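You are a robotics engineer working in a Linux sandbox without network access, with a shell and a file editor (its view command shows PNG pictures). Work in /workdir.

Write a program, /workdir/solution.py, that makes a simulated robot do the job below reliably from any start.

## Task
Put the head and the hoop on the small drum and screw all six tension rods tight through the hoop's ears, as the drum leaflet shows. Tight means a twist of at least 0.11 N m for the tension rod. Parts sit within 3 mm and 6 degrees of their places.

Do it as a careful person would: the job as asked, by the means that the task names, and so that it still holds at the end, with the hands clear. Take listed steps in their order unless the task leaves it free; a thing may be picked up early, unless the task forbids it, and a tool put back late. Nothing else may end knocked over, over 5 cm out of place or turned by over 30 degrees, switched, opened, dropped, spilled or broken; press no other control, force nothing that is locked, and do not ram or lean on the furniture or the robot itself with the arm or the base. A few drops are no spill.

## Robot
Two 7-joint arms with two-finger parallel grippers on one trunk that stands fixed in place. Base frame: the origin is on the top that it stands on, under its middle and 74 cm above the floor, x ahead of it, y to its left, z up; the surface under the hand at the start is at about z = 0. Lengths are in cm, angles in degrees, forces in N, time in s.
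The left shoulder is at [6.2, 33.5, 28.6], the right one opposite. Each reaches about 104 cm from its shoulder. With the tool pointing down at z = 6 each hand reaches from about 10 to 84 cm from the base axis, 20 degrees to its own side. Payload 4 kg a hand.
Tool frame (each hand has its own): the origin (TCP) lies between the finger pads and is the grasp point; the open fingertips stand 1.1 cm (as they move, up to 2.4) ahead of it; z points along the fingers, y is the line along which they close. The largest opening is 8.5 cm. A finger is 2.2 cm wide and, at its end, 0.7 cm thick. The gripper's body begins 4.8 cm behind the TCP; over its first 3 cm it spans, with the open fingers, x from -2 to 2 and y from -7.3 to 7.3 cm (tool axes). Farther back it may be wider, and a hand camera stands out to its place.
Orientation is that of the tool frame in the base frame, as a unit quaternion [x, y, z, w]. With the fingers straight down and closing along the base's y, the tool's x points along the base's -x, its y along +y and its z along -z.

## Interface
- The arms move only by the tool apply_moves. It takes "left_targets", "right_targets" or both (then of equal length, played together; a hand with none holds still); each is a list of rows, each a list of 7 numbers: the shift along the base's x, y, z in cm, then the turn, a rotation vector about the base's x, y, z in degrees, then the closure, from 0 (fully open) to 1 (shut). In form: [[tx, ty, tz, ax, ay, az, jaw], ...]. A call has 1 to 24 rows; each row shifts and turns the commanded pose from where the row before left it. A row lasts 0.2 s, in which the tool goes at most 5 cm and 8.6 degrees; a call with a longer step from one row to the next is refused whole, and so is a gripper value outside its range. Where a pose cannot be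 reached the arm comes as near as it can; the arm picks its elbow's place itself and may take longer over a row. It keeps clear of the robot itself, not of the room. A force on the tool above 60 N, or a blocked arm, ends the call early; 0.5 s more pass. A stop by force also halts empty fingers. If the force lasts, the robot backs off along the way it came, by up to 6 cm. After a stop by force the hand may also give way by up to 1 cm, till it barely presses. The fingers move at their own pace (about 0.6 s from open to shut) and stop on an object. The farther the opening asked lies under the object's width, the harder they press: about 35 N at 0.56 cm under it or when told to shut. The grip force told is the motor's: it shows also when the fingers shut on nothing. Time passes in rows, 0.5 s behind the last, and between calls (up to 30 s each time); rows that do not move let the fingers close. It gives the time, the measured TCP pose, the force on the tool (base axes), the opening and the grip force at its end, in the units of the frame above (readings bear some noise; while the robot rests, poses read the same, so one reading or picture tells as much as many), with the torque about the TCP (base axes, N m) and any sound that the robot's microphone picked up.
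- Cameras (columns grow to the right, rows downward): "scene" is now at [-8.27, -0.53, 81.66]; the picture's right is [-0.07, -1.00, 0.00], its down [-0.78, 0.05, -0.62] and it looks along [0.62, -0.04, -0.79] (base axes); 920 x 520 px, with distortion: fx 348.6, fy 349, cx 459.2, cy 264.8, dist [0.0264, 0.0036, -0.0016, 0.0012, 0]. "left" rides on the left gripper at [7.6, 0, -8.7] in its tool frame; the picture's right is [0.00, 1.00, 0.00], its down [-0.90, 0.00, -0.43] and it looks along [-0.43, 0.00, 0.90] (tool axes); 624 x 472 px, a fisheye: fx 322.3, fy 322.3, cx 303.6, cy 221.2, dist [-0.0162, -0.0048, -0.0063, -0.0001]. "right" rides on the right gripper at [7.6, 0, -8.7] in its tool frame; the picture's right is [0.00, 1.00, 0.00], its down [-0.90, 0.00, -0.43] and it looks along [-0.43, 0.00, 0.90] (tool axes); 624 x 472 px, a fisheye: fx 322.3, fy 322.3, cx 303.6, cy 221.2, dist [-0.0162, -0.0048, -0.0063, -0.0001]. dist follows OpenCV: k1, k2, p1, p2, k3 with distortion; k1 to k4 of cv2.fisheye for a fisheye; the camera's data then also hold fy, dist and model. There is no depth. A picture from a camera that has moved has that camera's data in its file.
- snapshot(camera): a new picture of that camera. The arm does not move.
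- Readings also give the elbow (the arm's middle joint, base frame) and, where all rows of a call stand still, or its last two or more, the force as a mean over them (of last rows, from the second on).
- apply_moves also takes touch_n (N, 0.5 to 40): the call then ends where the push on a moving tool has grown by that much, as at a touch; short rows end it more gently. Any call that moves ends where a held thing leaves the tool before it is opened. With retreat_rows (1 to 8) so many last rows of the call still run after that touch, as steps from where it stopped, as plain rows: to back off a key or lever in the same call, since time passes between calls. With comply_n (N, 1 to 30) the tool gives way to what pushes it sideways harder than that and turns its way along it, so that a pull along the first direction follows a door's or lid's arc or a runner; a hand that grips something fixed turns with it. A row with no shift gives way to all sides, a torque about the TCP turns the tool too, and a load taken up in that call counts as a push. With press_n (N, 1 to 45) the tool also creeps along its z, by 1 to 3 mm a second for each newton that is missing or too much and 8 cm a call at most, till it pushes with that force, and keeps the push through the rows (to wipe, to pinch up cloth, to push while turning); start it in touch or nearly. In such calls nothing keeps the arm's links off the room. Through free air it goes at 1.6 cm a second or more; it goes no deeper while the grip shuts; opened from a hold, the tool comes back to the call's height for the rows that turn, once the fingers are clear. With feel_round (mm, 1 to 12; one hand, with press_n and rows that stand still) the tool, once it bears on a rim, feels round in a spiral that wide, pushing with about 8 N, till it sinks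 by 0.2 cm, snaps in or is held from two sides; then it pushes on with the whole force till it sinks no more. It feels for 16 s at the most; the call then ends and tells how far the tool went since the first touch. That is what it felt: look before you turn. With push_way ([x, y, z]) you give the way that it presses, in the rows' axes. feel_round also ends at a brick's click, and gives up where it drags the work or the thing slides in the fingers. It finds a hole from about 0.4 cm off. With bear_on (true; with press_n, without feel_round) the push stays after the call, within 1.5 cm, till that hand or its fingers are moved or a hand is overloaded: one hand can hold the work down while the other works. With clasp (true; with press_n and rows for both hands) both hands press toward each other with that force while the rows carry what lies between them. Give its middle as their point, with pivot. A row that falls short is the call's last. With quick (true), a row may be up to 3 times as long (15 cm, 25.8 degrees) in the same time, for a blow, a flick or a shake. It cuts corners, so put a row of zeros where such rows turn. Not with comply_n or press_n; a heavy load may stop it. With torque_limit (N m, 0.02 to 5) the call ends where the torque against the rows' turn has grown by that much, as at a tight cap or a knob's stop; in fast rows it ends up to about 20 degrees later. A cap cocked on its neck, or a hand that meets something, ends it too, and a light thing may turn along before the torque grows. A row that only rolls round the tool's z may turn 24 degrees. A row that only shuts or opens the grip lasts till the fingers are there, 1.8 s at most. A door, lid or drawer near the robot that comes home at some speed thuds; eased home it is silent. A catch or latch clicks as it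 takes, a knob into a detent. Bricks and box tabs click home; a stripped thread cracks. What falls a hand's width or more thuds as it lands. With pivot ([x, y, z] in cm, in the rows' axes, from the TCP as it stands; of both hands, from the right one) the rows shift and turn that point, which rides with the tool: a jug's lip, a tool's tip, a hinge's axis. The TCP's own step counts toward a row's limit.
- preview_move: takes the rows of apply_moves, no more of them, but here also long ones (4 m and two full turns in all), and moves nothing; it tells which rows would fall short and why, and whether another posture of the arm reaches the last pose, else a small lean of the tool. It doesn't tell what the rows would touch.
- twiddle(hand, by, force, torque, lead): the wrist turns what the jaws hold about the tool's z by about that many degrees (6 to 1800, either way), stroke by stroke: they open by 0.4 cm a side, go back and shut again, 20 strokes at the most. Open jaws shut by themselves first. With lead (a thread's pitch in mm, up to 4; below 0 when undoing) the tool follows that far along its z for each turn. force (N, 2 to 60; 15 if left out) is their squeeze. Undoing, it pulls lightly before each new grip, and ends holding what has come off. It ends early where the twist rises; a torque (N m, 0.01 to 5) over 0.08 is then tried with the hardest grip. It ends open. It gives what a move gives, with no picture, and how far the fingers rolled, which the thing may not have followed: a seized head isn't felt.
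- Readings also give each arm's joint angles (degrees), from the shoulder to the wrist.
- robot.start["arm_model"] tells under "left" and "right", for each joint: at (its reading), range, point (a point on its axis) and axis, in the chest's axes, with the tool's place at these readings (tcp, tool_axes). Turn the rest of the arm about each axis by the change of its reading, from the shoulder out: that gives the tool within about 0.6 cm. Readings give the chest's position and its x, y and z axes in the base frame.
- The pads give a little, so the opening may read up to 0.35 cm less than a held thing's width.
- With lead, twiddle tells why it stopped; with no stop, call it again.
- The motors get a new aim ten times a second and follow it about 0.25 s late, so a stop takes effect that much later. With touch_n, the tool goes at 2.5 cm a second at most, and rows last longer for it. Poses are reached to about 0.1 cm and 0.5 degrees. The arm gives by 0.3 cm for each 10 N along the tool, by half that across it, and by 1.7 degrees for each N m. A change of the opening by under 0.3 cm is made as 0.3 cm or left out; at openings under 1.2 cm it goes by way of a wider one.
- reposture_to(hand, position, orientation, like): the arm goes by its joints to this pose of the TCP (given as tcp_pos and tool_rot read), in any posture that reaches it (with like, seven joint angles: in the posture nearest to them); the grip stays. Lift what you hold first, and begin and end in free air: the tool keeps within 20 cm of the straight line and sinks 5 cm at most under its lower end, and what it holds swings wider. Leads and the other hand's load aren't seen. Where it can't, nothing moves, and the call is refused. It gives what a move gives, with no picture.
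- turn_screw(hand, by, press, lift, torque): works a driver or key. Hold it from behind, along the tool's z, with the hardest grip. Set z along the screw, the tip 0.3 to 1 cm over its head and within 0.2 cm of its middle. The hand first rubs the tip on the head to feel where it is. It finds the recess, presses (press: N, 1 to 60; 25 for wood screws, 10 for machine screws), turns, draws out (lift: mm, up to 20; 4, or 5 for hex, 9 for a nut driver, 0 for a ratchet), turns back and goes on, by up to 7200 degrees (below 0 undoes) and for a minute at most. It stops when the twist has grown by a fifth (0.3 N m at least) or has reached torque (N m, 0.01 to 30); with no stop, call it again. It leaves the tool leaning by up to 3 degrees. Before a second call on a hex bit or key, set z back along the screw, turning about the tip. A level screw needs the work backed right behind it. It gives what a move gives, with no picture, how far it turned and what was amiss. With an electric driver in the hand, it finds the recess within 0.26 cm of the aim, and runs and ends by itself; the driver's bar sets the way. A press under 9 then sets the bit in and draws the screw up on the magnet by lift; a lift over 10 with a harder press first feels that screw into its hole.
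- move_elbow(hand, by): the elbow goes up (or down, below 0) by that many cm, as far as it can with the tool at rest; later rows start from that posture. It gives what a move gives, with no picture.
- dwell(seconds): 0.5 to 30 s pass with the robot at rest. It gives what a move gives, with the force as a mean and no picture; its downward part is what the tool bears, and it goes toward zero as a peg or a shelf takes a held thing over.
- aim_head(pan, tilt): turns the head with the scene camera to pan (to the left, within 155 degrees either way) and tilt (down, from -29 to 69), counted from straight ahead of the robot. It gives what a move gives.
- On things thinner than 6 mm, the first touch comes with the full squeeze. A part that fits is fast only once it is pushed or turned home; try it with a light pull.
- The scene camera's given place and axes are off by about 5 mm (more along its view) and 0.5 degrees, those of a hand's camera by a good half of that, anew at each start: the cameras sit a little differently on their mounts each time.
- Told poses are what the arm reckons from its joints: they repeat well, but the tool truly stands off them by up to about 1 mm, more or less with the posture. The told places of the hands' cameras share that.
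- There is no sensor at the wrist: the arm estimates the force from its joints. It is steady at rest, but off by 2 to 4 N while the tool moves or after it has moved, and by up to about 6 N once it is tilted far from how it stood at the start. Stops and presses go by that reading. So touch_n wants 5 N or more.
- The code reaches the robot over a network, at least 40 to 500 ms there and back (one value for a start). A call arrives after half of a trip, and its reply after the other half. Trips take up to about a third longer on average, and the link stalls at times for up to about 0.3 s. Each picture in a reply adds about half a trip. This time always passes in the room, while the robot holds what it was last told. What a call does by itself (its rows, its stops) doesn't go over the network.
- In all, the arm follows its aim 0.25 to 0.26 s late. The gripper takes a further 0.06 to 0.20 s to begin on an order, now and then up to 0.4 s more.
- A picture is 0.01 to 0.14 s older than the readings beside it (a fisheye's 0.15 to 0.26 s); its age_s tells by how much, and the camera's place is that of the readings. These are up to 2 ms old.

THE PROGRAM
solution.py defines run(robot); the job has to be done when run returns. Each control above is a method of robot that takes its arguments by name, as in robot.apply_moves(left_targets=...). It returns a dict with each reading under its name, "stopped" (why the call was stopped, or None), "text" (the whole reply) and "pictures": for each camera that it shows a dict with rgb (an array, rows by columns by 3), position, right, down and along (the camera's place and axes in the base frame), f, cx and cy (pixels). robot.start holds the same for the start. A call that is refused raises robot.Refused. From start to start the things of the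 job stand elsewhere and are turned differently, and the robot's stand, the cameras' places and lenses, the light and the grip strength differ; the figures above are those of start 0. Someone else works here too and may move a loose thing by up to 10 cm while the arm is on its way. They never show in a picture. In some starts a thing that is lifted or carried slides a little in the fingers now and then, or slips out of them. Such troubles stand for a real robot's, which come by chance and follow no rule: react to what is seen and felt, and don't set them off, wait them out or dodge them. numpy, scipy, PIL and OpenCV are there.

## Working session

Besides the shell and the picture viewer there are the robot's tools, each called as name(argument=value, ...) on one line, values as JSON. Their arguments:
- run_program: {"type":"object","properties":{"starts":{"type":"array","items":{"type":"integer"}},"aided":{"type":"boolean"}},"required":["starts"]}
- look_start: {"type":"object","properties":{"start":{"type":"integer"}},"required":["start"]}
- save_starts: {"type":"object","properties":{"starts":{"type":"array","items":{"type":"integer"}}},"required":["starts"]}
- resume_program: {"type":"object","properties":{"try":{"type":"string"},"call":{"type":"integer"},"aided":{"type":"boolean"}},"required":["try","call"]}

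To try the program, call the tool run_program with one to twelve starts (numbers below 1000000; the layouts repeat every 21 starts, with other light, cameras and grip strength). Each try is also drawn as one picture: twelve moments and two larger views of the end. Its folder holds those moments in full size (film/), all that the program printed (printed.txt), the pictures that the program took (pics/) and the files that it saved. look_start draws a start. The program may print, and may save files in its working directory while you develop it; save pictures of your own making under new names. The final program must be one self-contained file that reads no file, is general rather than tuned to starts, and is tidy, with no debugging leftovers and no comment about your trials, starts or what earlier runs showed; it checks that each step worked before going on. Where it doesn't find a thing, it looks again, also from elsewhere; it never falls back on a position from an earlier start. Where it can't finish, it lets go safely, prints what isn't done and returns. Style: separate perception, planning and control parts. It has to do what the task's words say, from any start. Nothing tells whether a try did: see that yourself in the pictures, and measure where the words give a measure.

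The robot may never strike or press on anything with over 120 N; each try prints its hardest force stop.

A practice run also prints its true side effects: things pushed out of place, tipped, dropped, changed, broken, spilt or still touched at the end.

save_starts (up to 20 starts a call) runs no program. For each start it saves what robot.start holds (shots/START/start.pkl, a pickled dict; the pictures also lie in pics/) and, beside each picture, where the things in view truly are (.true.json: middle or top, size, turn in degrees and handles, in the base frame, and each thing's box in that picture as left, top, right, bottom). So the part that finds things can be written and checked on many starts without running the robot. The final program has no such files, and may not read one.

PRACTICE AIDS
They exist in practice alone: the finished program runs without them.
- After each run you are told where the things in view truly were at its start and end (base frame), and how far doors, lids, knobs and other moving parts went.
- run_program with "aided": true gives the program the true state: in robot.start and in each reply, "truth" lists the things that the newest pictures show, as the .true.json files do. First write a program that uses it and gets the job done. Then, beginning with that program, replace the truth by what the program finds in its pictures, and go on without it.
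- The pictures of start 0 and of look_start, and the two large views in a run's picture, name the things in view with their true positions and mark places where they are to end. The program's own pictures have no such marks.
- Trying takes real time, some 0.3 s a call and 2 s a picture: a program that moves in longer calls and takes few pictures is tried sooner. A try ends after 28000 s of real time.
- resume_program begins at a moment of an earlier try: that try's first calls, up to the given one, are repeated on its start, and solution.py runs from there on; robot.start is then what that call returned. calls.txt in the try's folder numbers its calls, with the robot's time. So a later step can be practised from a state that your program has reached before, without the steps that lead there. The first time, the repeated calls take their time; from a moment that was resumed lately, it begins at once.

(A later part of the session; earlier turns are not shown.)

```bash
cd /workdir; cat src/p2_find.py src/p3_plan.py
```

```text
# ---------------------------------------------------------------- perception: fitting and finding

def grid(half_widths, steps):
    """Pose changes on a grid."""
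    lines = [np.arange(-round(half / step), round(half / step) + 1) * step for half, step in zip(half_widths, steps)]
    return np.stack([m.ravel() for m in np.meshgrid(*lines)], 1)


def search(views, part, changes, scene):
    """Moves the part by the one of these pose changes that suits the pictures best. Gives its score."""
    scores = np.zeros(len(changes))
    for view in views:
        points, tangents, _ = part.edges(view, scene)
        if not len(points):
            return 0.0
        stride = 1 + len(points) // 160
        for batch in np.array_split(np.arange(len(changes)), 1 + len(changes) // 2000):
            poses = part.pose + changes[batch]
            turned = part.axes(poses).transpose(0, 2, 1)
            placed = points[::stride] @ turned + poses[:, None, :3]
            scores[batch] += stride * view.agreement(placed, tangents[::stride] @ turned).sum(1)
    part.pose = part.pose + changes[scores.argmax()]
    return scores.max()


def edge_errors(view, part, points, tangents, reach):
    """For each edge point: the offset of the picture's edge, its contrast, and its slope against the pose."""
    pixels, normals = view.trace(part.to_base(points), tangents @ part.axes().T)
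    slopes = [((view.project(part.to_base(points, part.pose + nudge)) - pixels) * normals).sum(1) / nudge.sum()
              for nudge in np.diag([0.01, 0.01, 0.01, 0.05, 0.05, 0.05])]
    return *view.edge_offsets(pixels, normals, reach), np.transpose(slopes)


def refine(views, part, first, spread, scene):
    """Draws the part's edges onto the pictures', while the spread ties its pose to the first guess."""
    part.match = {}
    for reaches in ((2.5, 2.0, 1.5), (1.2, 1.0, 1.0)):
        points, tangents, tags = zip(*(part.edges(view, scene) for view in views))
        if not all(map(len, points)):
            return
        for reach in reaches:
            errors = [edge_errors(view, part, *edges, reach) for view, *edges in zip(views, points, tangents)]
            offsets, contrast, slopes = map(np.concatenate, zip(*errors))
            slopes = slopes * spread
            weights = np.clip(contrast / 25, 0, 1) / (1 + (offsets / (0.6 * reach)) ** 2) ** 2
            drift = (part.pose - first) / np.maximum(spread, 1e-9)
            normal = np.eye(6) + slopes.T @ (slopes * weights[:, None])
            part.pose = part.pose + np.linalg.solve(normal, slopes.T @ (offsets * weights) - drift) * spread
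    hit, tags = (np.abs(offsets) < 0.9) & (contrast > 8), np.concatenate(tags)
    part.match = {tag: (int((tags == tag).sum()), int(hit[tags == tag].sum())) for tag in set(tags)}


def follow(view, guess, shift, rise=0.0, turn=0.0, lean=0.0, scene=()):
    """The part as this view shows it, within about so much of the guess."""
    part, spread = copy.copy(guess), np.array([shift, shift, rise, turn, lean, lean], float)
    sight = part.place - view.place
    pitch = 1.5 * np.linalg.norm(sight) / view.focal[0]
    steps = np.array([pitch, pitch, 0.25 if shift > rise / 4 else pitch, 5.0 if part.shape is ROD else 0.8, 1.5, 1.5])
    close = np.minimum(spread, steps) * [1, 1, 1, 0, 0, 0]
    for chosen in ([1, 1, 1, rise == 0, 0, 0], [0, 0, 0, 1, 0, 0], [0, 0, 0, 0, 1, 1]):
        if (spread * chosen).any():
            changes = grid(np.where(chosen, spread, close), steps)
            if shift > rise / 4:
                changes[:, :2] += changes[:, 2:3] * sight[:2] / sight[2]
            search([view], part, changes, scene)
    refine([view], part, guess.pose, spread, scene)
    return part


def ring_places(view, radius, z, count=4):
    """The likeliest middles of a circle of this radius on the level z."""
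    ticks = np.linspace(-48, 48, 481)
    points = np.dstack([*np.meshgrid(ticks, ticks), np.zeros((481, 481))]) + at_height(view.place, z)
    pixels = view.project(points)
    grain = grain_of(sample(view.rgb, pixels), cv2.erode(sample(view.clear, pixels), np.ones((3, 3))))
    x, y = np.meshgrid(*[ticks[np.abs(ticks) < radius + 1]] * 2)
    band, angle = np.exp(-0.5 * ((np.hypot(x, y) - radius) / 0.25) ** 2), 2 * np.arctan2(y, x)
    votes = sum(cv2.filter2D(grain[..., k], -1, band * wave(angle)) for k, wave in enumerate((np.cos, np.sin)))
    peaks = np.nonzero(votes == cv2.dilate(votes, np.ones((15, 15))))
    return points[peaks][np.argsort(-votes[peaks])[:count]]


def find_ring(view, shape, heights):
    """Looks all over the picture for a shell, head or hoop whose top is near one of these heights."""
    for lean in (0.0, 9.0):
        for z in heights:
            for place in ring_places(view, shape.radius, z):
                part = follow(view, Part(shape, place), 0.6, 1.2, 30 * (shape is not HEAD), lean)
                part = follow(view, part, 0.3, 0.5, 2 * (shape is not HEAD), lean)
                whole = len(shape.points) * (0.6 if shape is HEAD else 0.4)
                if part.is_seen(0.62) and part.in_view() > whole and all(part.in_view(*t) >= 15 for t in shape.proof):
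                    return part
    return None


def find_drum(view):
    """Looks all over the picture for the head's spot with the seated hoop around it; rods may hide the eyes."""
    for place in ring_places(view, HEAD.radius, HEAD_SEATED_Z):
        hoop = follow(view, Part(HOOP, at_height(place, HOOP_SEATED_Z)), 0.4, turn=30)
        if hoop.found("top", "flange") > 0.6 and hoop.found("ear") > 0.45 and hoop.in_view() > 0.4 * len(HOOP.points):
            return hoop
    return None


def brass_spots(view):
    """The pixel at the middle of each small patch of brass."""
    red, green, blue = view.rgb.transpose(2, 0, 1)
    brass = np.clip((green - blue) / (red + 30), 0, None)
    brass = cv2.morphologyEx(brass, cv2.MORPH_TOPHAT, np.ones((25, 25))) * view.clear
    patches = cv2.morphologyEx((brass > 0.17).astype(np.uint8), cv2.MORPH_CLOSE, np.ones((3, 3)))
    _, _, sizes, middles = cv2.connectedComponentsWithStats(patches)
    return [middle for middle, size in zip(middles[1:], sizes[1:]) if size[4] >= 25 and max(size[2:4]) < 90]


def upright_rod(view, place, shift, scene=()):
    """The upright rod near this place of its tip, however its wing is turned."""
    return max((follow(view, Part(ROD, place, yaw), shift, turn=22, scene=scene) for yaw in (-45, 0, 45, 90)),
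               key=Part.found)


def find_racked_rods(view, drum):
    rods = []
    for spot in brass_spots(view):
        place = at_height(view.on_level(spot, ROD_RACKED_Z + 5.4), ROD_RACKED_Z)
        if gap(place, view.place) < 20 and gap(place, drum.place) > 16:
            rod = upright_rod(view, place, 0.6, [RACK_TOP])
            if rod.is_seen(0.55) and all(gap(rod.place, other.place) > 2 for other in rods):
                rods.append(rod)
    return rods


def held_rod(view, grip):
    """A rod that hangs straight in the fingers, with its tip at this point of the tool frame."""
    return Part(ROD, view.tcp + view.tool.apply(grip), rest=view.tool.as_matrix() @ np.diag([-1, 1, -1]))


def find_held_rod(view, grip):
    """The rod in the fingers. It may have slid along them, or even have shifted and swung."""
    straight = follow(view, held_rod(view, grip), 0.05, 0.9)
    if straight.is_seen(0.55):
        return straight
    askew = max((follow(view, held_rod(view, grip + slide * UP), 0.6, 0.7, lean=8) for slide in (-0.4, 0.6, 1.5)),
                key=Part.found)
    return askew if askew.found() > straight.found() + 0.12 else straight


def find_held_hoop(view, guess):
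    """The hoop in the fingers. It may have slid along them and drooped about the point of the pinch."""
    pinch = view.tcp + view.tool.apply([0, 0, 1.3])
    hinge = unit(bearing(guess.place - pinch) + 90)
    poses = [guess.carried(pinch, Rotation.from_rotvec(droop * hinge, degrees=True), pinch - slide * UP).pose
             for droop in np.arange(-6, 26.1, 0.75) for slide in np.arange(-0.3, 1.3, 0.1)]
    drooped = copy.copy(guess)
    search([view], drooped, np.array(poses) - guess.pose, ())
    return max((follow(view, start, 0.4, 0.4, 2.5, 3.0) for start in (guess, drooped)), key=Part.found)


def find_fingers(view):
    return follow(view.with_fingers(), Part(FINGERS, view.tcp, rest=view.tool.as_matrix()), 0.8, 1.25, 1.0, 0.5)


def calibrate(shells, fingers):
    """Finds the cameras' mounting errors. Gives the shell's true pose and the worst misfit in pixels.

    Both arguments list pairs of a view and the thing as it was fitted in that view alone.
    """
    mounts = {view.side: view.mount for view, _ in shells}
    marks, pads = SHELL.points[np.isin(SHELL.tags, ("rim", "bore"))][::9], FINGERS.points[::3]
    far = [(view, view.project(fit.to_base(marks))) for view, fit in shells]
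    near = [(view, view.tcp + view.tool.apply(pads), view.project(fit.to_base(pads))) for view, fit in fingers]

    def shell_of(numbers):
        return Part(SHELL, at_height(numbers, RIM_Z), numbers[2])

    def misfits(numbers):
        trial = dict(zip(mounts, numbers[3:].reshape(-1, 6)))
        in_base = shell_of(numbers).to_base(marks)
        return ([view.project(in_base, trial[view.side]) - seen for view, seen in far]
                + [view.project(points, trial[view.side]) - seen for view, points, seen in near])

    def cost(numbers):
        return np.append(np.vstack(misfits(numbers)) / 2.5, numbers[3:].reshape(-1, 6) / MOUNT_SCATTER)

    numbers = least_squares(cost, [*shells[0][1].pose[[0, 1, 3]], *np.zeros(6 * len(mounts))]).x
    worst = max(np.linalg.norm(errors, axis=1).mean() for errors in misfits(numbers))
    for mount, found in zip(mounts.values(), numbers[3:].reshape(-1, 6)):
        mount[:] = found
    return shell_of(numbers), worst


# ---------------------------------------------------------------- planning

DOWN = Rotation.from_quat([0, 1, 0, 0])
SHOULDER = (6.2, 33.5)
CLEAR_Z = 21.6              # a hand at this height carries a rod over all that is on the tray
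ROD_OPENING = 3.8
ROD_GRIP = 7.1              # from the TCP down to the tip of a held rod
HOOP_GRIP = 1.65            # from the hoop's top down to the fingertips
STROKE_END = {"left": 70.0, "right": -290.0}


@dataclass(frozen=True)
class Pose:
    """An aim for a hand. With no lean or roll the fingers point down; the camera is at yaw + 180.

    The yaw is not wrapped: it stays within 0 to 290 for the left wrist and -290 to 0 for the right.
    """
    place: np.ndarray
    yaw: float
    lean: float = 0.0
    roll: float = 0.0
    opening: float = OPEN

    @property
    def angles(self):
        return np.array([self.yaw, self.lean, self.roll])

    @property
    def attitude(self):
        return Rotation.from_euler("ZYX", self.angles, degrees=True) * DOWN

    def at(self, z):
        return replace(self, place=at_height(self.place, z))

    def shifted(self, shift):
        return replace(self, place=self.place + shift)

    def opened(self, opening):
        return replace(self, opening=opening)

    def moved_to(self, place, attitude):
        yaw, lean, roll = (attitude * DOWN.inv()).as_euler("ZYX", degrees=True)
        return Pose(np.array(place, float), self.yaw + wrap(yaw - self.yaw), lean, roll, self.opening)

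    def toward(self, goal, share):
        angles = self.angles + share * (goal.angles - self.angles)
        return Pose(self.place + share * (goal.place - self.place), *angles, goal.opening)


def path(aims, legs, step, turn):
    """Each hand's poses, row by row. A leg gives the next goal of one hand or of both."""
    poses = {side: [aims[side]] for leg in legs for side in leg}
    for leg in legs:
        ends = {side: (way[-1], leg.get(side, way[-1])) for side, way in poses.items()}
        length = max(max(np.linalg.norm(b.place - a.place) / step, np.linalg.norm(b.angles - a.angles) / turn)
                     for a, b in ends.values())
        count = max(1, int(np.ceil(length - 1e-6)))
        for side, (start, goal) in ends.items():
            poses[side] += [start.toward(goal, k / count) for k in range(1, count + 1)]
    return {side: way[1:] for side, way in poses.items()}


def nearest_on(way, place):
    """The pose on this path that is nearest to a place."""
    poses = [start.toward(end, share) for start, end in zip(way, way[1:]) for share in np.linspace(0, 1, 21)]
    return min(poses, key=lambda pose: np.linalg.norm(pose.place - place))


def over_the_top(aims, goals):
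    """Legs that go straight up, across above all that is on the tray, and straight down."""
    up = {side: aims[side].at(CLEAR_Z) for side in goals if aims[side].place[2] < CLEAR_Z - 1.5}
    across = {side: goal.at(max(goal.place[2], CLEAR_Z)) for side, goal in goals.items()}
    down = {side: goal for side, goal in goals.items() if goal.place[2] < CLEAR_Z}
    return [leg for leg in (up, across, down) if leg]


def posture_for(side, pose):
    """Joint angles of the elbow-up posture in which the wrist has room to turn and takes up all of a lean."""
    azimuth = -SIGN[side] * bearing(pose.place[:2] - [SHOULDER[0], SIGN[side] * SHOULDER[1]])
    return [azimuth, 28.0, 0.0, 78.0, -2 * pose.lean, 75.0, 180.0 - azimuth - SIGN[side] * pose.yaw]


def survey_poses(side):
    """High places from which a hand's camera covers its half of the work top."""
    return [Pose(np.array([x, SIGN[side] * y, 33.0]), SIGN[side] * 180) for x, y in ((52, 20), (58, 34), (45, 16))]


def park_pose(side, drum):
    return Pose(at_height(drum.place, 29.0) + [3, SIGN[side] * 24, 0], SIGN[side] * 180)


def look_pose(target, yaw, height, ahead=11.0, opening=OPEN):
    """The camera stands this high over the target and sees it `ahead` degrees off the vertical."""
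    camera = target + height * (UP - unit(yaw) * np.tan(np.radians(ahead)))
    return Pose(camera + CAMERA_PLACE[0] * unit(yaw) + CAMERA_PLACE[2] * UP, yaw, opening=opening)


def stereo_poses(side, target, drum):
    """Two poses from which a hand's camera sees the target past the drum."""
    outward = bearing(target - drum.place)
    return [look_pose(target + 2.5 * unit(outward) + 5.5 * unit(outward + turn), SIGN[side] * 180, 23.0)
            for turn in (90, -90)]


def carrying(pose, now, goal):
    """The pose that takes a held part from where it is now to the goal."""
    turn = Rotation.from_matrix(goal.axes() @ now.axes().T)
    return pose.moved_to(goal.place + turn.apply(pose.place - now.place), turn * pose.attitude)


def cross_axis(part):
    """The direction of the lug or ear that lies nearest to the left."""
    return 90.0 + wrap(part.yaw - 90.0, 60.0)


def cradle(top, axis, slack):
    """Both hands, leaning, with the sides of their fingers at the ring of a head that has its top here."""
    opening, poses = 5.0, {}
    reach = np.sqrt(HEAD_RADIUS ** 2 - (opening / 2) ** 2) + slack
    under = float(np.clip(top[2] - HEAD_HEIGHT - FELT_Z - 0.25, -0.25, 1.2))
    for side in SIDES:
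        pose = Pose(np.zeros(3), axis - 90 + SIGN[side] * 90, lean=20.0, opening=opening)
        touch = top - HEAD_HEIGHT * UP + SIGN[side] * reach * unit(axis)
        poses[side] = pose.shifted(touch - pose.attitude.apply([1.1, 0, 2.05 - under]))
    return poses


def hoop_pinch(side, hoop, shell):
    """Fingers astride the hoop's wall, midway between two ears, with the camera toward the drum."""
    axis = cross_axis(hoop)
    outward = axis + (90 if hoop.place[0] > shell.place[0] - 5.5 else -90)
    wall = hoop.to_base(HOOP_WALL_RADIUS * unit(outward - hoop.yaw))
    return Pose(wall + (fingertip(0) - HOOP_GRIP) * UP, axis - 90 + SIGN[side] * 90, opening=3.0)


def rod_pinch(side, rod, opening=3.0):
    """Fingers on the flat faces of an upright rod's wing."""
    return Pose(rod.place + ROD_GRIP * UP, SIGN[side] * 180 + wrap(rod.yaw, 180.0), opening=opening)


def rod_order(shell):
    """The lugs, as angles in the shell's frame, in crossing order; each with the hand on its side."""
    first = cross_axis(shell) - shell.yaw
    return [(SIDES[k % 2], first + turn) for k, turn in enumerate((0, 180, -60, 120, 60, 240))]


def on_lug_circle(part, angle, z):
    return at_height(part.to_base(LUG_RADIUS * unit(angle) - 2.0 * UP), z)


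def insertion_yaw(side, shell):
    """The camera is outside of the drum, and the wings will end side by side as in the leaflet."""
    return float(np.clip(cross_axis(shell) - 90 + SIGN[side] * 270, -288, 288))


def lug_look_pose(side, shell, angle):
    """A hand with a rod stands so that its camera sees the lug's mouth beside the ear."""
    yaw = insertion_yaw(side, shell)
    aside = unit(yaw + 90) * (1 if unit(yaw + 90) @ unit(shell.yaw + angle) > -0.3 else -1)
    return Pose(on_lug_circle(shell, angle, CLEAR_Z) - 4.5 * unit(yaw) + 6 * aside, yaw, opening=0.0)
```

```bash
cd /workdir; sed -n 1,380p src/p4_control.py
```

```text
# ---------------------------------------------------------------- control: the arms

class Mishap(Exception):
    """A step has gone wrong and has to be tried anew."""


def expect(condition, trouble):
    if not condition:
        raise Mishap(trouble)


class Hands:
    """Takes the hands from pose to pose and reads their senses."""

    def __init__(self, robot):
        self.robot, self.reading = robot, robot.start
        self.mounts = {side: np.zeros(6) for side in SIDES}
        self.aim, self.sent = {}, {}
        for side in SIDES:
            self._aim_where_it_is(side, Pose(np.zeros(3), 0.0))

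    def place(self, side):
        return np.array(self.reading[side + "_tcp_pos"], float)

    def width(self, side):
        return self.reading[side + "_gripper_width"]

    def twist(self, side):
        return self.reading[side + "_ft_torque"][2]

    def _aim_where_it_is(self, side, near):
        self.sent[side] = self.place(side), Rotation.from_quat(self.reading[side + "_tool_rot"])
        self.aim[side] = near.moved_to(*self.sent[side])

    def _rows(self, side, poses, roll_only):
        """Rows for these poses and the pose that they add up to; each row makes up for the last one's rounding."""
        (place, attitude), rows = self.sent[side], []
        for pose in poses:
            shift = np.round(pose.place - place, 2)
            spin = np.round((pose.attitude * attitude.inv()).as_rotvec(degrees=True), 2)
            if roll_only:
                shift[:] = spin[:2] = 0
            rows.append([*shift.tolist(), *spin.tolist(), 1 - pose.opening / OPEN])
            place, attitude = place + shift, Rotation.from_rotvec(spin, degrees=True) * attitude
        return rows, (place, attitude)

    def move(self, *legs, step=4.0, turn=8.0, **options):
        """Goes through the legs. Gives the reason why the move was stopped, or None."""
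        poses = path(self.aim, legs, step, turn)
        for first in range(0, len(next(iter(poses.values()))), 24):
            batch = {side: way[first:first + 24] for side, way in poses.items()}
            plans = {side: self._rows(side, way, roll_only=turn > 8.6) for side, way in batch.items()}
            self.reading = self.robot.apply_moves(**{side + "_targets": plans[side][0] for side in plans}, **options)
            stopped = self.reading["stopped"]
            for side, way in batch.items():
                if not stopped:
                    self.aim[side], self.sent[side] = way[-1], plans[side][1]
                elif "on the row's line" in stopped:
                    self.aim[side] = nearest_on([self.aim[side], *way], self.place(side))
                    self.sent[side] = self.aim[side].place, self.aim[side].attitude
                else:
                    self._aim_where_it_is(side, way[len(way) // 2])
            if stopped:
                return stopped
        return None

    def go(self, *legs, **pace):
        stopped = self.move(*legs, **pace)
        expect(not stopped, stopped)
        short = [side for side in legs[-1] if np.linalg.norm(self.aim[side].place - self.place(side)) > 1.0]
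        for side in short:
            self._aim_where_it_is(side, self.aim[side])
        expect(not short, "a hand fell short of its aim")

    def travel(self, goals):
        self.go(*over_the_top(self.aim, goals))

    def feel(self, *legs, step=0.5, force=6.0):
        """Goes through the legs, but stops at a touch. Tells whether there was one."""
        stopped = self.move(*legs, step=step, touch_n=force)
        expect(not stopped or "as was asked" in stopped, stopped)
        return bool(stopped)

    def seek_hole(self, side):
        """Presses the held thing down lightly and feels round until it sinks."""
        self.reading = self.robot.apply_moves(**{side + "_targets": [[0, 0, 0, 0, 0, 0, 1]]}, press_n=8, feel_round=3)
        self._aim_where_it_is(side, self.aim[side])

    def set_opening(self, side, opening):
        self.go({side: self.aim[side].opened(opening)})

    def take_posture(self, side, pose):
        """Goes to a pose by the joints, to end with the elbow up. Tells whether the arm could."""
        try:
            self.reading = self.robot.reposture_to(hand=side, position=pose.place.tolist(), like=posture_for(side, pose),
                                                   orientation=pose.attitude.as_quat().tolist())
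        except self.robot.Refused:
            return False
        self._aim_where_it_is(side, pose)
        return True

    def trim(self, side):
        """A hand in free air shows where the arm is truly aiming; the next rows make up for half of the miss."""
        place, attitude = self.sent[side]
        miss = (Rotation.from_quat(self.reading[side + "_tool_rot"]) * attitude.inv()).as_rotvec()
        self.sent[side] = (place + self.place(side)) / 2, Rotation.from_rotvec(miss / 2) * attitude

    def look(self, side, loaded=False):
        """A picture taken at rest."""
        self.reading = self.robot.dwell(seconds=0.5)
        if not loaded:
            self.trim(side)
        picture = self.robot.snapshot(camera=side)["pictures"][side]
        return View(picture, side, self.place(side), self.mounts[side], self.width(side))


# ---------------------------------------------------------------- control: looking around

class Bench:
    """Where the parts of the drum were last seen, and the moves by which things are found."""

    def __init__(self, hands):
        self.hands = hands
        self.shell = self.head = self.hoop = None
        self.filled = set()     # the lugs that have a rod in them

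    def with_grip(self, side, pose):
        """A hand that is shut stays shut."""
        return pose if self.hands.aim[side].opening else pose.opened(0.0)

    def park(self, *sides):
        self.hands.travel({side: self.with_grip(side, park_pose(side, self.shell)) for side in sides})

    def approach(self, side, pose):
        """Takes one hand to a pose, after the other one has made way."""
        other = OTHER[side]
        if gap(self.hands.aim[other].place, park_pose(other, self.shell).place) > 2.0:
            self.park(other)
        self.hands.travel({side: pose})

    def overviews(self, first):
        """Pictures of the work top, from one place after the other."""
        sides = sorted(SIDES, key=lambda side: side != first)
        places = {side: ([park_pose(side, self.shell)] if self.shell else []) + survey_poses(side) for side in sides}
        for poses in zip(*places.values()):
            self.hands.travel({side: self.with_grip(side, pose) for side, pose in zip(sides, poses)})
            yield from map(self.hands.look, sides)

    def find(self, name, finder, side):
        for view in self.overviews(side):
            found = finder(view)
            if found:
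                return found
        raise Mishap(f"no {name} is to be seen")

    def drum(self):
        """The head and the rods on the drum, which hide parts of the hoop and the shell."""
        return [self.head] + [Part(ROD, on_lug_circle(self.hoop, angle, ROD_SEATED_Z), cross_axis(self.shell))
                              for angle in self.filled]

    def look_down(self, side):
        self.approach(side, self.with_grip(side, look_pose(self.shell.place, SIGN[side] * 120, 22.0)))
        return self.hands.look(side)

    def note_drum(self, hoop):
        """The head and the shell have moved along with the hoop."""
        turn = Rotation.from_euler("z", wrap(hoop.yaw - self.hoop.yaw, 60.0), degrees=True)
        pivot, goal = at_height(self.hoop.place, 0), at_height(hoop.place, 0)
        self.shell, self.head, self.hoop = (part.carried(pivot, turn, goal) for part in (self.shell, self.head, self.hoop))

    def find_drum(self, side):
        """Finds the drum with its hoop anew, and gives a view of it from above."""
        self.note_drum(self.find("drum", find_drum, side))
        view = self.look_down(side)
        hoop = follow(view, self.hoop, 0.8, 0.6, 5.0, 3.0, self.drum())
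        expect(hoop.is_seen(), "the drum is not where it was seen")
        self.note_drum(hoop)
        expect(abs(hoop.place[2] - HOOP_SEATED_Z) < 0.4 and hoop.lean < 2.5, "the hoop has left its seat")
        return view

    def rod_in_lug(self, view, angle):
        """The rod that this view shows in that lug, if any."""
        tip = on_lug_circle(self.hoop, angle, (LUG_MOUTH_Z + ROD_SEATED_Z) / 2)
        if any(gap(view.on_level(spot, tip[2] + 5.6), tip) < 1.5 for spot in brass_spots(view)):
            return upright_rod(view, tip, 0.4, [self.hoop, self.head])
        return None


# ---------------------------------------------------------------- control: the steps of the job

class Step:
    """A piece of the job that can be tried again after a mishap."""

    def __init__(self, bench):
        self.bench, self.hands = bench, bench.hands

    def rise(self):
        low = {side: aim.at(CLEAR_Z) for side, aim in self.hands.aim.items() if aim.place[2] < CLEAR_Z}
        if low:
            self.hands.go(low, step=2.0)

    def recover(self):
        """Brings the hands into a state from which the step can begin anew."""
        self.rise()

    def give_up(self):
        """Leaves nothing in the hands."""


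class TakePosture(Step):
    name = "bringing the arms into their working posture"

    def run(self):
        waiting = list(SIDES)
        for side, k in [(side, k) for k in (0, 1, 0, 2) for side in SIDES]:
            if side in waiting and self.hands.take_posture(side, survey_poses(side)[k]):
                waiting.remove(side)
        expect(not waiting, "an arm cannot get there")


class MeasureShell(Step):
    """Both cameras see the shell from three sides, which fixes its place and their own."""
    name = "finding the shell"

    def run(self):
        hands, bench = self.hands, self.bench
        for mount in hands.mounts.values():
            mount[:] = 0
        bench.shell = bench.find("shell", partial(find_ring, shape=SHELL, heights=[RIM_Z]), "left").at(RIM_Z)
        shells, fingers = [], []
        for side in SIDES:
            for yaw, height in ((270, 20.0), (170, 28.0), (70, 22.0)):
                bench.approach(side, look_pose(bench.shell.place, SIGN[side] * yaw, height))
                view = hands.look(side)
                shells.append((view, follow(view, bench.shell, 1.4, 1.2, 3.0, 0.5)))
                expect(shells[-1][1].is_seen(), "the shell is not where it was seen")
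                fingers.append((view, find_fingers(view)))
        bench.shell, misfit = calibrate(shells, [(view, fit) for view, fit in fingers if fit.is_seen(0.35)])
        expect(misfit < 3.0, "the pictures of the shell disagree")


class PutHeadOn(Step):
    """The head is too wide for one gripper, so both hands cradle it by its ring."""
    name = "putting the head on"
    LOOSE, NEAR, FIRM = 1.5, 0.3, -0.3
    CARRY_Z = 14.4

    def __init__(self, bench):
        super().__init__(bench)
        self.axis = None        # the direction from the right hand to the left
        self.top = None         # where the hands are to have the head's top
        self.home = None        # where they can let go of it

    def run(self):
        self.pick_up()
        self.set_on_shell()
        self.check()

    def cradle_at(self, top, slack):
        self.top = top
        return cradle(top, self.axis, slack)

    def measure(self, guess, trouble):
        """The head's top as both hands see it, and the left hand's view."""
        views = [self.hands.look(side, loaded=True) for side in SIDES]
        fits = [follow(view, Part(HEAD, guess), 1.0, 0.8, lean=4.0) for view in views]
        expect(all(fit.is_seen() for fit in fits) and gap(*(fit.place for fit in fits)) < 0.6, trouble)
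        return np.mean([fit.place for fit in fits], axis=0), views[0]

    def pick_up(self):
        hands = self.hands
        heights = [HEAD_STAND_Z, HEAD_SEATED_Z, FELT_Z + HEAD_HEIGHT]
        top = self.bench.find("head", partial(find_ring, shape=HEAD, heights=heights), "right").place
        self.axis = cross_axis(self.bench.shell)
        above = cradle(at_height(top, CLEAR_Z + 4.0), self.axis, self.LOOSE)
        self.bench.park(*SIDES)
        hands.take_posture("right", above["right"])     # keeps the outer elbow in, away from what stands in the room
        hands.travel(cradle(top + 7 * UP, self.axis, self.LOOSE))
        top, _ = self.measure(top, "the head is not where it was seen")
        expect(not hands.feel(self.cradle_at(top, self.LOOSE), force=10), "something is in the way beside the head")
        self.home = top
        hands.go(self.cradle_at(top, self.NEAR), step=0.6)
        hands.go(self.cradle_at(top, self.FIRM), step=0.15)
        hands.go(self.cradle_at(top + UP, self.FIRM), step=0.3)
        hands.go(self.cradle_at(at_height(top, self.CARRY_Z), self.FIRM), step=1.0)
        self.measure(self.top, "the head has not come up with the hands")

    def set_on_shell(self):
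        hands, bench = self.hands, self.bench
        beside = at_height(bench.shell.place - 8 * unit(self.axis), self.CARRY_Z)
        hands.go(self.cradle_at(beside, self.FIRM), step=1.2)
        top, view = self.measure(beside, "the head has left the hands")
        shell = follow(view, bench.shell, 1.0, turn=3.0, scene=[Part(HEAD, top)])
        expect(shell.is_seen(), "the shell is not where it was seen")
        if gap(shell.place, bench.shell.place) > 0.3:
            bench.shell = shell
        over = at_height(bench.shell.place, self.CARRY_Z)
        hands.go(self.cradle_at(over, self.FIRM), step=1.2)
        top, _ = self.measure(over, "the head has left the hands")
        seat = at_height(over, HEAD_SEATED_Z) + over - top
        hands.go(self.cradle_at(seat + 1.9 * UP, self.FIRM), step=0.8)
        self.home = seat
        hands.go(self.cradle_at(seat, self.FIRM), step=0.2)
        self.release()

    def release(self):
        apart = (self.LOOSE - self.FIRM) * unit(self.axis)
        self.hands.go({side: aim.shifted(SIGN[side] * apart) for side, aim in self.hands.aim.items()}, step=0.4)
        self.home = None
        self.rise()

    def check(self):
        bench = self.bench
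        bench.park("right")
        self.hands.take_posture("right", park_pose("right", bench.shell))
        view = bench.look_down("left")
        head = follow(view, Part(HEAD, at_height(bench.shell.place, HEAD_SEATED_Z)), 1.0, 1.0, lean=5.0)
        expect(head.is_seen(), "the head is not on the shell")
        shell = follow(view, bench.shell, 0.5, turn=2.0, scene=[head.at(HEAD_SEATED_Z)])
        if shell.is_seen() and gap(shell.place, bench.shell.place) > 0.15:
            bench.shell = shell
        expect(abs(head.place[2] - HEAD_SEATED_Z) < 0.3 and head.lean < 2.0
               and gap(head.place, bench.shell.place) < 0.3, "the head does not sit well")
        bench.head = head.at(HEAD_SEATED_Z)

    def recover(self):
        if self.home is not None:
            if gap(self.top, self.home) > 1.0:
                for place in (self.top, self.home):
                    self.hands.go(self.cradle_at(at_height(place, self.CARRY_Z), self.FIRM), step=1.2)
            self.hands.feel(self.cradle_at(self.home, self.FIRM), force=10)
            self.release()
        self.rise()


class PutHoopOn(Step):
    """One hand pinches the hoop's wall."""
    name = "putting the hoop on"
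    CARRY_Z = 16.6

    def __init__(self, bench):
        super().__init__(bench)
        self.side = "left"
        self.home = None        # where the hand can let go of the hoop
        self.held = None        # the hoop as it was last seen, and the hand's aim at that time

    def run(self):
        self.pick_up()
        self.set_on_head()
        self.check()

    def pick_up(self):
        hands, shell = self.hands, self.bench.shell
        heights = [FELT_Z + HOOP_HEIGHT, HOOP_SEATED_Z]
        hoop = self.bench.find("hoop", partial(find_ring, shape=HOOP, heights=heights), "left")
        side = self.side = "left" if hoop.place[1] > shell.place[1] - 5 else "right"
        self.bench.approach(side, look_pose(hoop.place, SIGN[side] * 90, 22.0))
        hoop = follow(hands.look(side), hoop, 1.0, 0.6, 4.0, 2.0)
        expect(hoop.is_seen(), "the hoop is not where it was seen")
        hands.travel({side: hoop_pinch(side, hoop, shell).shifted(4 * UP)})
        hoop = follow(hands.look(side), hoop, 0.4, 0.2, 2.0, 1.0)
        expect(hoop.is_seen(0.4), "the hoop is not where it was seen")
        pinch = hoop_pinch(side, hoop, shell)
        if gap(hoop.place, shell.place) < 2 * HEAD_RADIUS:
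            pinch = pinch.shifted(0.55 * UP)
        expect(not hands.feel({side: pinch.shifted(3 * UP)}, {side: pinch}, force=10), "the fingers met something")
        self.home = pinch.opened(0.0)
        self.held = hoop, self.home
        hands.go({side: self.home})
        expect(0.15 < hands.width(side) < 0.7, "the fingers have missed the hoop")
        if hoop.place[2] < LUG_TOP_Z and gap(hoop.place, shell.place) < 21.5:
            away = unit(bearing(hoop.place - shell.place)) * (21.5 - gap(hoop.place, shell.place))
            self.home = self.home.shifted(away)
            hands.go({side: self.home.shifted(0.3 * UP)}, step=0.8)
        hands.go({side: self.home.shifted((self.CARRY_Z - hoop.place[2]) * UP)}, step=1.5)

    def measure(self):
        """Sees how the hoop hangs in the fingers now. Gives the view."""
```

```bash
cd /workdir; sed -n 380,720p src/p4_control.py
```

```text
        """Sees how the hoop hangs in the fingers now. Gives the view."""
        view, aim, (hoop, then) = self.hands.look(self.side), self.hands.aim[self.side], self.held
        hoop = find_held_hoop(view, hoop.carried(then.place, aim.attitude * then.attitude.inv(), aim.place))
        expect(hoop.is_seen(0.4) and self.hands.width(self.side) > 0.15, "the hoop has slipped")
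        self.held = hoop, aim
        return view

    def level_at(self, place):
        """The aim that holds the hoop level at this place, with its ears in line with the lugs."""
        hoop, aim = self.held
        aim = carrying(aim, hoop, Part(HOOP, place, hoop.yaw + wrap(self.bench.shell.yaw - hoop.yaw, 60.0)))
        expect(np.hypot(aim.lean, aim.roll) < 22, "the hoop droops too much")
        return {self.side: aim}

    def set_on_head(self):
        hands, bench = self.hands, self.bench
        self.measure()
        hands.go(self.level_at(at_height(self.held[0].place, self.CARRY_Z)), step=1.5, turn=4.0)
        for height, step in ((self.CARRY_Z, 2.0), (HOOP_SEATED_Z + 1.5, 1.0)):
            hands.go(self.level_at(at_height(bench.head.place, height)), step=step, turn=4.0)
            view = self.measure()
            head = follow(view, bench.head, 0.6, scene=[self.held[0]])
            expect(head.is_seen(), "the head is not where it was seen")
            bench.head = head
        hands.go(self.level_at(at_height(bench.head.place, HOOP_SEATED_Z + 1.2)), step=0.5, turn=2.0)
        seated = self.level_at(at_height(bench.head.place, HOOP_SEATED_Z))[self.side]
        self.home = seated.at(max(seated.place[2], HEAD_SEATED_Z + fingertip(0) + 0.12))
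        hands.feel({self.side: self.home}, step=0.25)
        self.release()

    def release(self):
        self.hands.set_opening(self.side, 3.0)
        self.home = None
        self.rise()

    def check(self):
        bench = self.bench
        view = bench.look_down(self.side)
        hoop = follow(view, Part(HOOP, at_height(bench.head.place, HOOP_SEATED_Z), bench.shell.yaw), 0.8, 1.0, 4.0, 4.0)
        expect(hoop.is_seen(), "the hoop is not on the drum")
        head = follow(view, bench.head, 0.6, scene=[hoop])
        expect(abs(hoop.place[2] - HOOP_SEATED_Z) < 0.3 and hoop.lean < 2.0 and gap(hoop.place, head.place) < 0.3
               and abs(hoop.yaw - bench.shell.yaw) < 1.5, "the hoop does not sit well")
        bench.hoop, bench.head = hoop.at(HOOP_SEATED_Z), head

    def recover(self):
        if self.home is not None:
            self.hands.go({self.side: self.home.at(self.hands.aim[self.side].place[2])}, step=2.0)
            self.hands.feel({self.side: self.home})
            self.release()
        self.rise()


class FitRod(Step):
    """Takes a rod from the rack, sets it through an ear into the lug and screws it tight."""

    def __init__(self, bench, number, side, angle):
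        super().__init__(bench)
        self.name = f"screwing in rod {number}"
        self.number, self.side, self.angle = number, side, angle
        self.begun = False
        self.home = None        # the place in the rack of the held rod's tip
        self.grip = None        # the held rod's tip in the tool frame
        self.wing = None        # the grasp on the rod once it is in the lug
        self.turned = 0.0
        self.free = []          # readings of the twist and the opening while the rod runs free

    def run(self):
        standing = self.begun and self.look_again()
        self.begun = True
        if standing:
            self.take_wing(standing)
        else:
            if self.grip is None:
                self.pick_up()
            self.set_in()
        self.bench.filled.add(self.angle)
        twist = self.screw_in()
        self.rise()
        print(f"Rod {self.number} is tight: it has borne {twist:.2f} N m.")

    def look_again(self):
        """Finds the drum anew. Gives the rod that stands in this lug already, if any."""
        view = self.bench.find_drum(self.side)
        return self.bench.rod_in_lug(view, self.angle) if self.grip is None else None

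    def pinch(self, pose):
        """Comes down on a wing and shuts the fingers."""
        hands, side = self.hands, self.side
        hands.go({side: pose.shifted(3 * UP)}, step=2.0)
        expect(not hands.feel({side: pose}, force=10), "the fingers met something")
        self.shut()

    def shut(self):
        self.hands.set_opening(self.side, 0.0)
        expect(0.6 < self.hands.width(self.side) < 1.0, "the fingers have missed the wing")

    def pick_up(self):
        hands, bench = self.hands, self.bench
        rods = bench.find("rod", partial(find_racked_rods, drum=bench.shell), self.side)
        rod = min(rods, key=lambda rod: gap(rod.place, bench.shell.place + [0, SIGN[self.side] * 12, 0]))
        side = self.side = "left" if rod.place[1] > bench.shell.place[1] else "right"
        bench.approach(side, look_pose(rod.place + ROD_LENGTH * UP, SIGN[side] * 180, 14.0, 15.0, 3.0))
        rod = upright_rod(hands.look(side), rod.place, 0.6, [RACK_TOP])
        expect(rod.is_seen(), "the rod is not where it was seen")
        self.pinch(rod_pinch(side, rod))
        self.home, self.grip = rod.place, (hands.place(side)[2] - ROD_RACKED_Z) * UP
        hands.go({side: hands.aim[side].shifted(4 * UP)}, step=1.0)

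    def measure(self, view):
        """Sees how the rod hangs in the fingers now."""
        rod = find_held_rod(view, self.grip)
        expect(self.hands.width(self.side) > 0.5 and rod.is_seen(0.4), "the rod has slipped")
        grip = view.tool.inv().apply(rod.place - view.tcp)
        if np.linalg.norm(grip - self.grip) > 0.18:
            self.grip = grip
        return rod

    def tip_at(self, point, **attitude):
        aim = replace(self.hands.aim[self.side], **attitude)
        return {self.side: replace(aim, place=point - aim.attitude.apply(self.grip))}

    def tip_height(self):
        return self.hands.place(self.side)[2] - self.grip[2]

    def see_drum(self, view, shift, turn, *scene):
        hoop = follow(view, self.bench.hoop, shift, turn=turn, scene=[*scene, *self.bench.drum()])
        expect(hoop.is_seen(0.4), "the drum is not where it was seen")
        self.bench.note_drum(hoop)

    def ear(self):
        return on_lug_circle(self.bench.hoop, self.angle, EAR_Z)

    def set_in(self):
        hands, bench, side = self.hands, self.bench, self.side
        bench.approach(side, lug_look_pose(side, bench.shell, self.angle))
        view = hands.look(side)
        rod = self.measure(view)
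        self.see_drum(view, 1.0, 6.0, rod)
        shell = follow(view, Part(SHELL, at_height(bench.hoop.place, RIM_Z), bench.hoop.yaw), 0.2, turn=1.5,
                       scene=[rod, bench.hoop, *bench.drum()])
        if shell.found("lug", "bore") > 0.3:
            bench.shell = shell
        hands.go(self.tip_at(self.ear() + 3 * UP, yaw=insertion_yaw(side, bench.shell)), step=2.0)
        hands.feel(self.tip_at(self.ear() + 0.8 * UP))
        view = hands.look(side)
        self.see_drum(view, 0.3, 1.0, self.measure(view))
        self.through_ear()
        self.into_lug()

    def through_ear(self):
        hands, side = self.hands, self.side
        for _ in range(3):
            hands.feel(self.tip_at(self.ear() + 0.4 * UP), self.tip_at(self.ear() - 0.8 * UP), step=0.3)
            if self.tip_height() < EAR_Z - 0.45:
                return
            view = hands.look(side, loaded=True)
            rod = follow(view, held_rod(view, [*self.grip[:2], view.tcp[2] - EAR_Z]), 0.3)
            expect(rod.is_seen(0.4), "the rod has slipped")
            self.grip = view.tool.inv().apply(rod.place - view.tcp)
            self.see_drum(view, 0.3, 1.0, rod)
            hands.go({side: hands.aim[side].shifted(0.6 * UP)})
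        raise Mishap("the rod does not go through the ear")

    def into_lug(self):
        hands, side = self.hands, self.side
        mouth = on_lug_circle(self.bench.shell, self.angle, LUG_MOUTH_Z)
        for force in (6.0, 8.0):
            points = [point for point in (mouth + 0.8 * UP, mouth - 0.6 * UP) if point[2] < self.tip_height()]
            if self.tip_height() > LUG_MOUTH_Z + 0.15:
                hands.feel(*map(self.tip_at, points), step=0.3, force=force)
        expect(hands.width(side) > 0.5, "the rod has slipped")
        expect(self.tip_height() < LUG_TOP_Z + 0.3, "the rod sticks in the ear")
        aim = hands.aim[side]
        self.wing = Pose(at_height(aim.place + aim.attitude.apply(self.grip), LUG_MOUTH_Z + ROD_GRIP), aim.yaw, opening=0.0)
        self.grip, self.turned = None, 0.0

    def take_wing(self, rod):
        """Takes hold again of a rod that stands in its lug."""
        pose = rod_pinch(self.side, rod.at(LUG_MOUTH_Z), ROD_OPENING)
        self.bench.approach(self.side, pose.shifted(3 * UP))
        self.pinch(pose)
        if self.angle not in self.bench.filled or self.turned > THREAD_TURN + 180:
            self.hands.seek_hole(self.side)
        self.wing = pose.opened(0.0)
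        self.turned = min(self.turned, THREAD_TURN)

    def regrip(self):
        """Takes a new grip half a turn back."""
        hands, side = self.hands, self.side
        back = replace(self.wing, yaw=hands.aim[side].yaw, opening=ROD_OPENING)
        hands.set_opening(side, ROD_OPENING)
        hands.go({side: back})
        hands.go({side: replace(back, yaw=back.yaw + 180)}, turn=12.0)
        hands.trim(side)
        self.shut()

    def turn(self, by, pace, **guard):
        """Turns the rod on by so much, or as far as the wrist goes. Tells whether a rising twist stopped it."""
        hands, side = self.hands, self.side
        if hands.aim[side].yaw - 1.0 < STROKE_END[side]:
            self.regrip()
        start = replace(hands.aim[side], lean=0.0, roll=0.0)
        if start.angles.tolist() != hands.aim[side].angles.tolist():
            hands.go({side: start})
        stopped = hands.move({side: replace(start, yaw=max(start.yaw - by, STROKE_END[side]))}, turn=pace, **guard)
        self.turned += start.yaw - hands.aim[side].yaw
        expect(not stopped or "torque grew" in stopped, stopped)
        return bool(stopped)

    def strain(self):
        return np.array([self.hands.twist(self.side), self.hands.width(self.side)])

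    def is_seated(self):
        """The reading of the twist wanders, but a rod on its seat also pries the fingers apart with its wing."""
        twist, pried = self.strain() - np.median(self.free, axis=0)
        return twist > TIGHT_TWIST and twist + 5.5 * pried > 0.6

    def let_go(self):
        """Opens the fingers. Gives the twist of which that has relieved the wrist."""
        loaded = self.hands.twist(self.side)
        self.hands.set_opening(self.side, ROD_OPENING)
        return loaded - self.hands.twist(self.side)

    def screw_in(self):
        """Fast strokes up to where the seat is due, then single degrees. Gives the twist that the rod has borne."""
        self.free.append(self.strain())
        while self.turned < 2 * THREAD_TURN:
            short = THREAD_TURN - self.turned
            if short > 14:
                if not self.turn(short - 12, 12.0, torque_limit=0.35):
                    self.free.append(self.strain())
                    continue
            elif short > 1:
                self.turn(short - 0.5, 1.5, torque_limit=0.4)
            elif short < -10:
                self.turn(20.0, 2.0, torque_limit=0.3)
            for _ in range(4):
                if self.is_seated():
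                    twist = self.let_go()
                    if twist > TIGHT_TWIST + TWIST_WANDER:
                        return twist
                    self.shut()
                self.turn(1.0, 1.0)
        raise Mishap("the rod does not come tight")

    def recover(self):
        hands, side = self.hands, self.side
        if self.grip is not None:
            in_ear = gap(hands.place(side), self.ear()) < 1.0 and self.tip_height() < EAR_Z - 0.45
            if in_ear or hands.width(side) < 0.5:
                self.grip = None
        if self.grip is None:
            hands.set_opening(side, ROD_OPENING)
        self.rise()

    def give_up(self):
        """Puts a rod that is still in the fingers back into its rack."""
        hands, side = self.hands, self.side
        if self.grip is not None:
            hands.travel({side: Pose(at_height(self.home, 15.0), SIGN[side] * 180, opening=0.0)})
            hands.feel(self.tip_at(at_height(self.home, RACK_TOP_Z + 0.8)), self.tip_at(self.home))
            if self.tip_height() > RACK_TOP_Z - 0.5:
                hands.seek_hole(side)
            self.grip = None
            self.recover()


class Inspect(Step):
    """Sees that the hoop is on its seat and that each lug has its rod."""
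    name = "checking the finished drum"

    def run(self):
        bench = self.bench
        unseen = set(bench.filled)
        for side in SIDES:
            view = bench.find_drum(side)
            unseen = {angle for angle in unseen if not bench.rod_in_lug(view, angle)}
            if not unseen:
                return
        raise Mishap("not every rod is to be seen in its lug")


class Withdraw(Step):
    name = "taking the hands clear"

    def run(self):
        self.rise()
        self.hands.go({side: aim.opened(OPEN) for side, aim in self.hands.aim.items()})
        if self.bench.shell:
            self.bench.park(*SIDES)


def succeeds(step, action):
    try:
        action()
    except (Mishap, step.hands.robot.Refused) as trouble:
        print(f"Trouble while {step.name}: {trouble}")
        return False
    return True


def attempt(step, tries=5):
    """Runs a step until it has worked. Tells whether it has."""
    for _ in range(tries):
        if succeeds(step, step.run):
            return True
        for _ in range(3):
            if succeeds(step, step.recover):
                break
    succeeds(step, step.give_up)
    return False


def assemble(bench):
    """Does the job in the leaflet's order. Gives the names of the steps that are left undone."""
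    steps = [kind(bench) for kind in (TakePosture, MeasureShell, PutHeadOn, PutHoopOn)]
    for k, step in enumerate(steps):
        if not attempt(step):
            return [step.name for step in steps[k:]] + ["screwing in the six rods"]
    steps = [FitRod(bench, k + 1, side, angle) for k, (side, angle) in enumerate(rod_order(bench.shell))]
    return [step.name for step in (*steps, Inspect(bench)) if not attempt(step)]


def run(robot):
    bench = Bench(Hands(robot))
    undone = assemble(bench)
    if not attempt(Withdraw(bench)):
        undone.append(Withdraw.name)
    print("Not done: " + "; ".join(undone) if undone else "The drum is assembled.")
```

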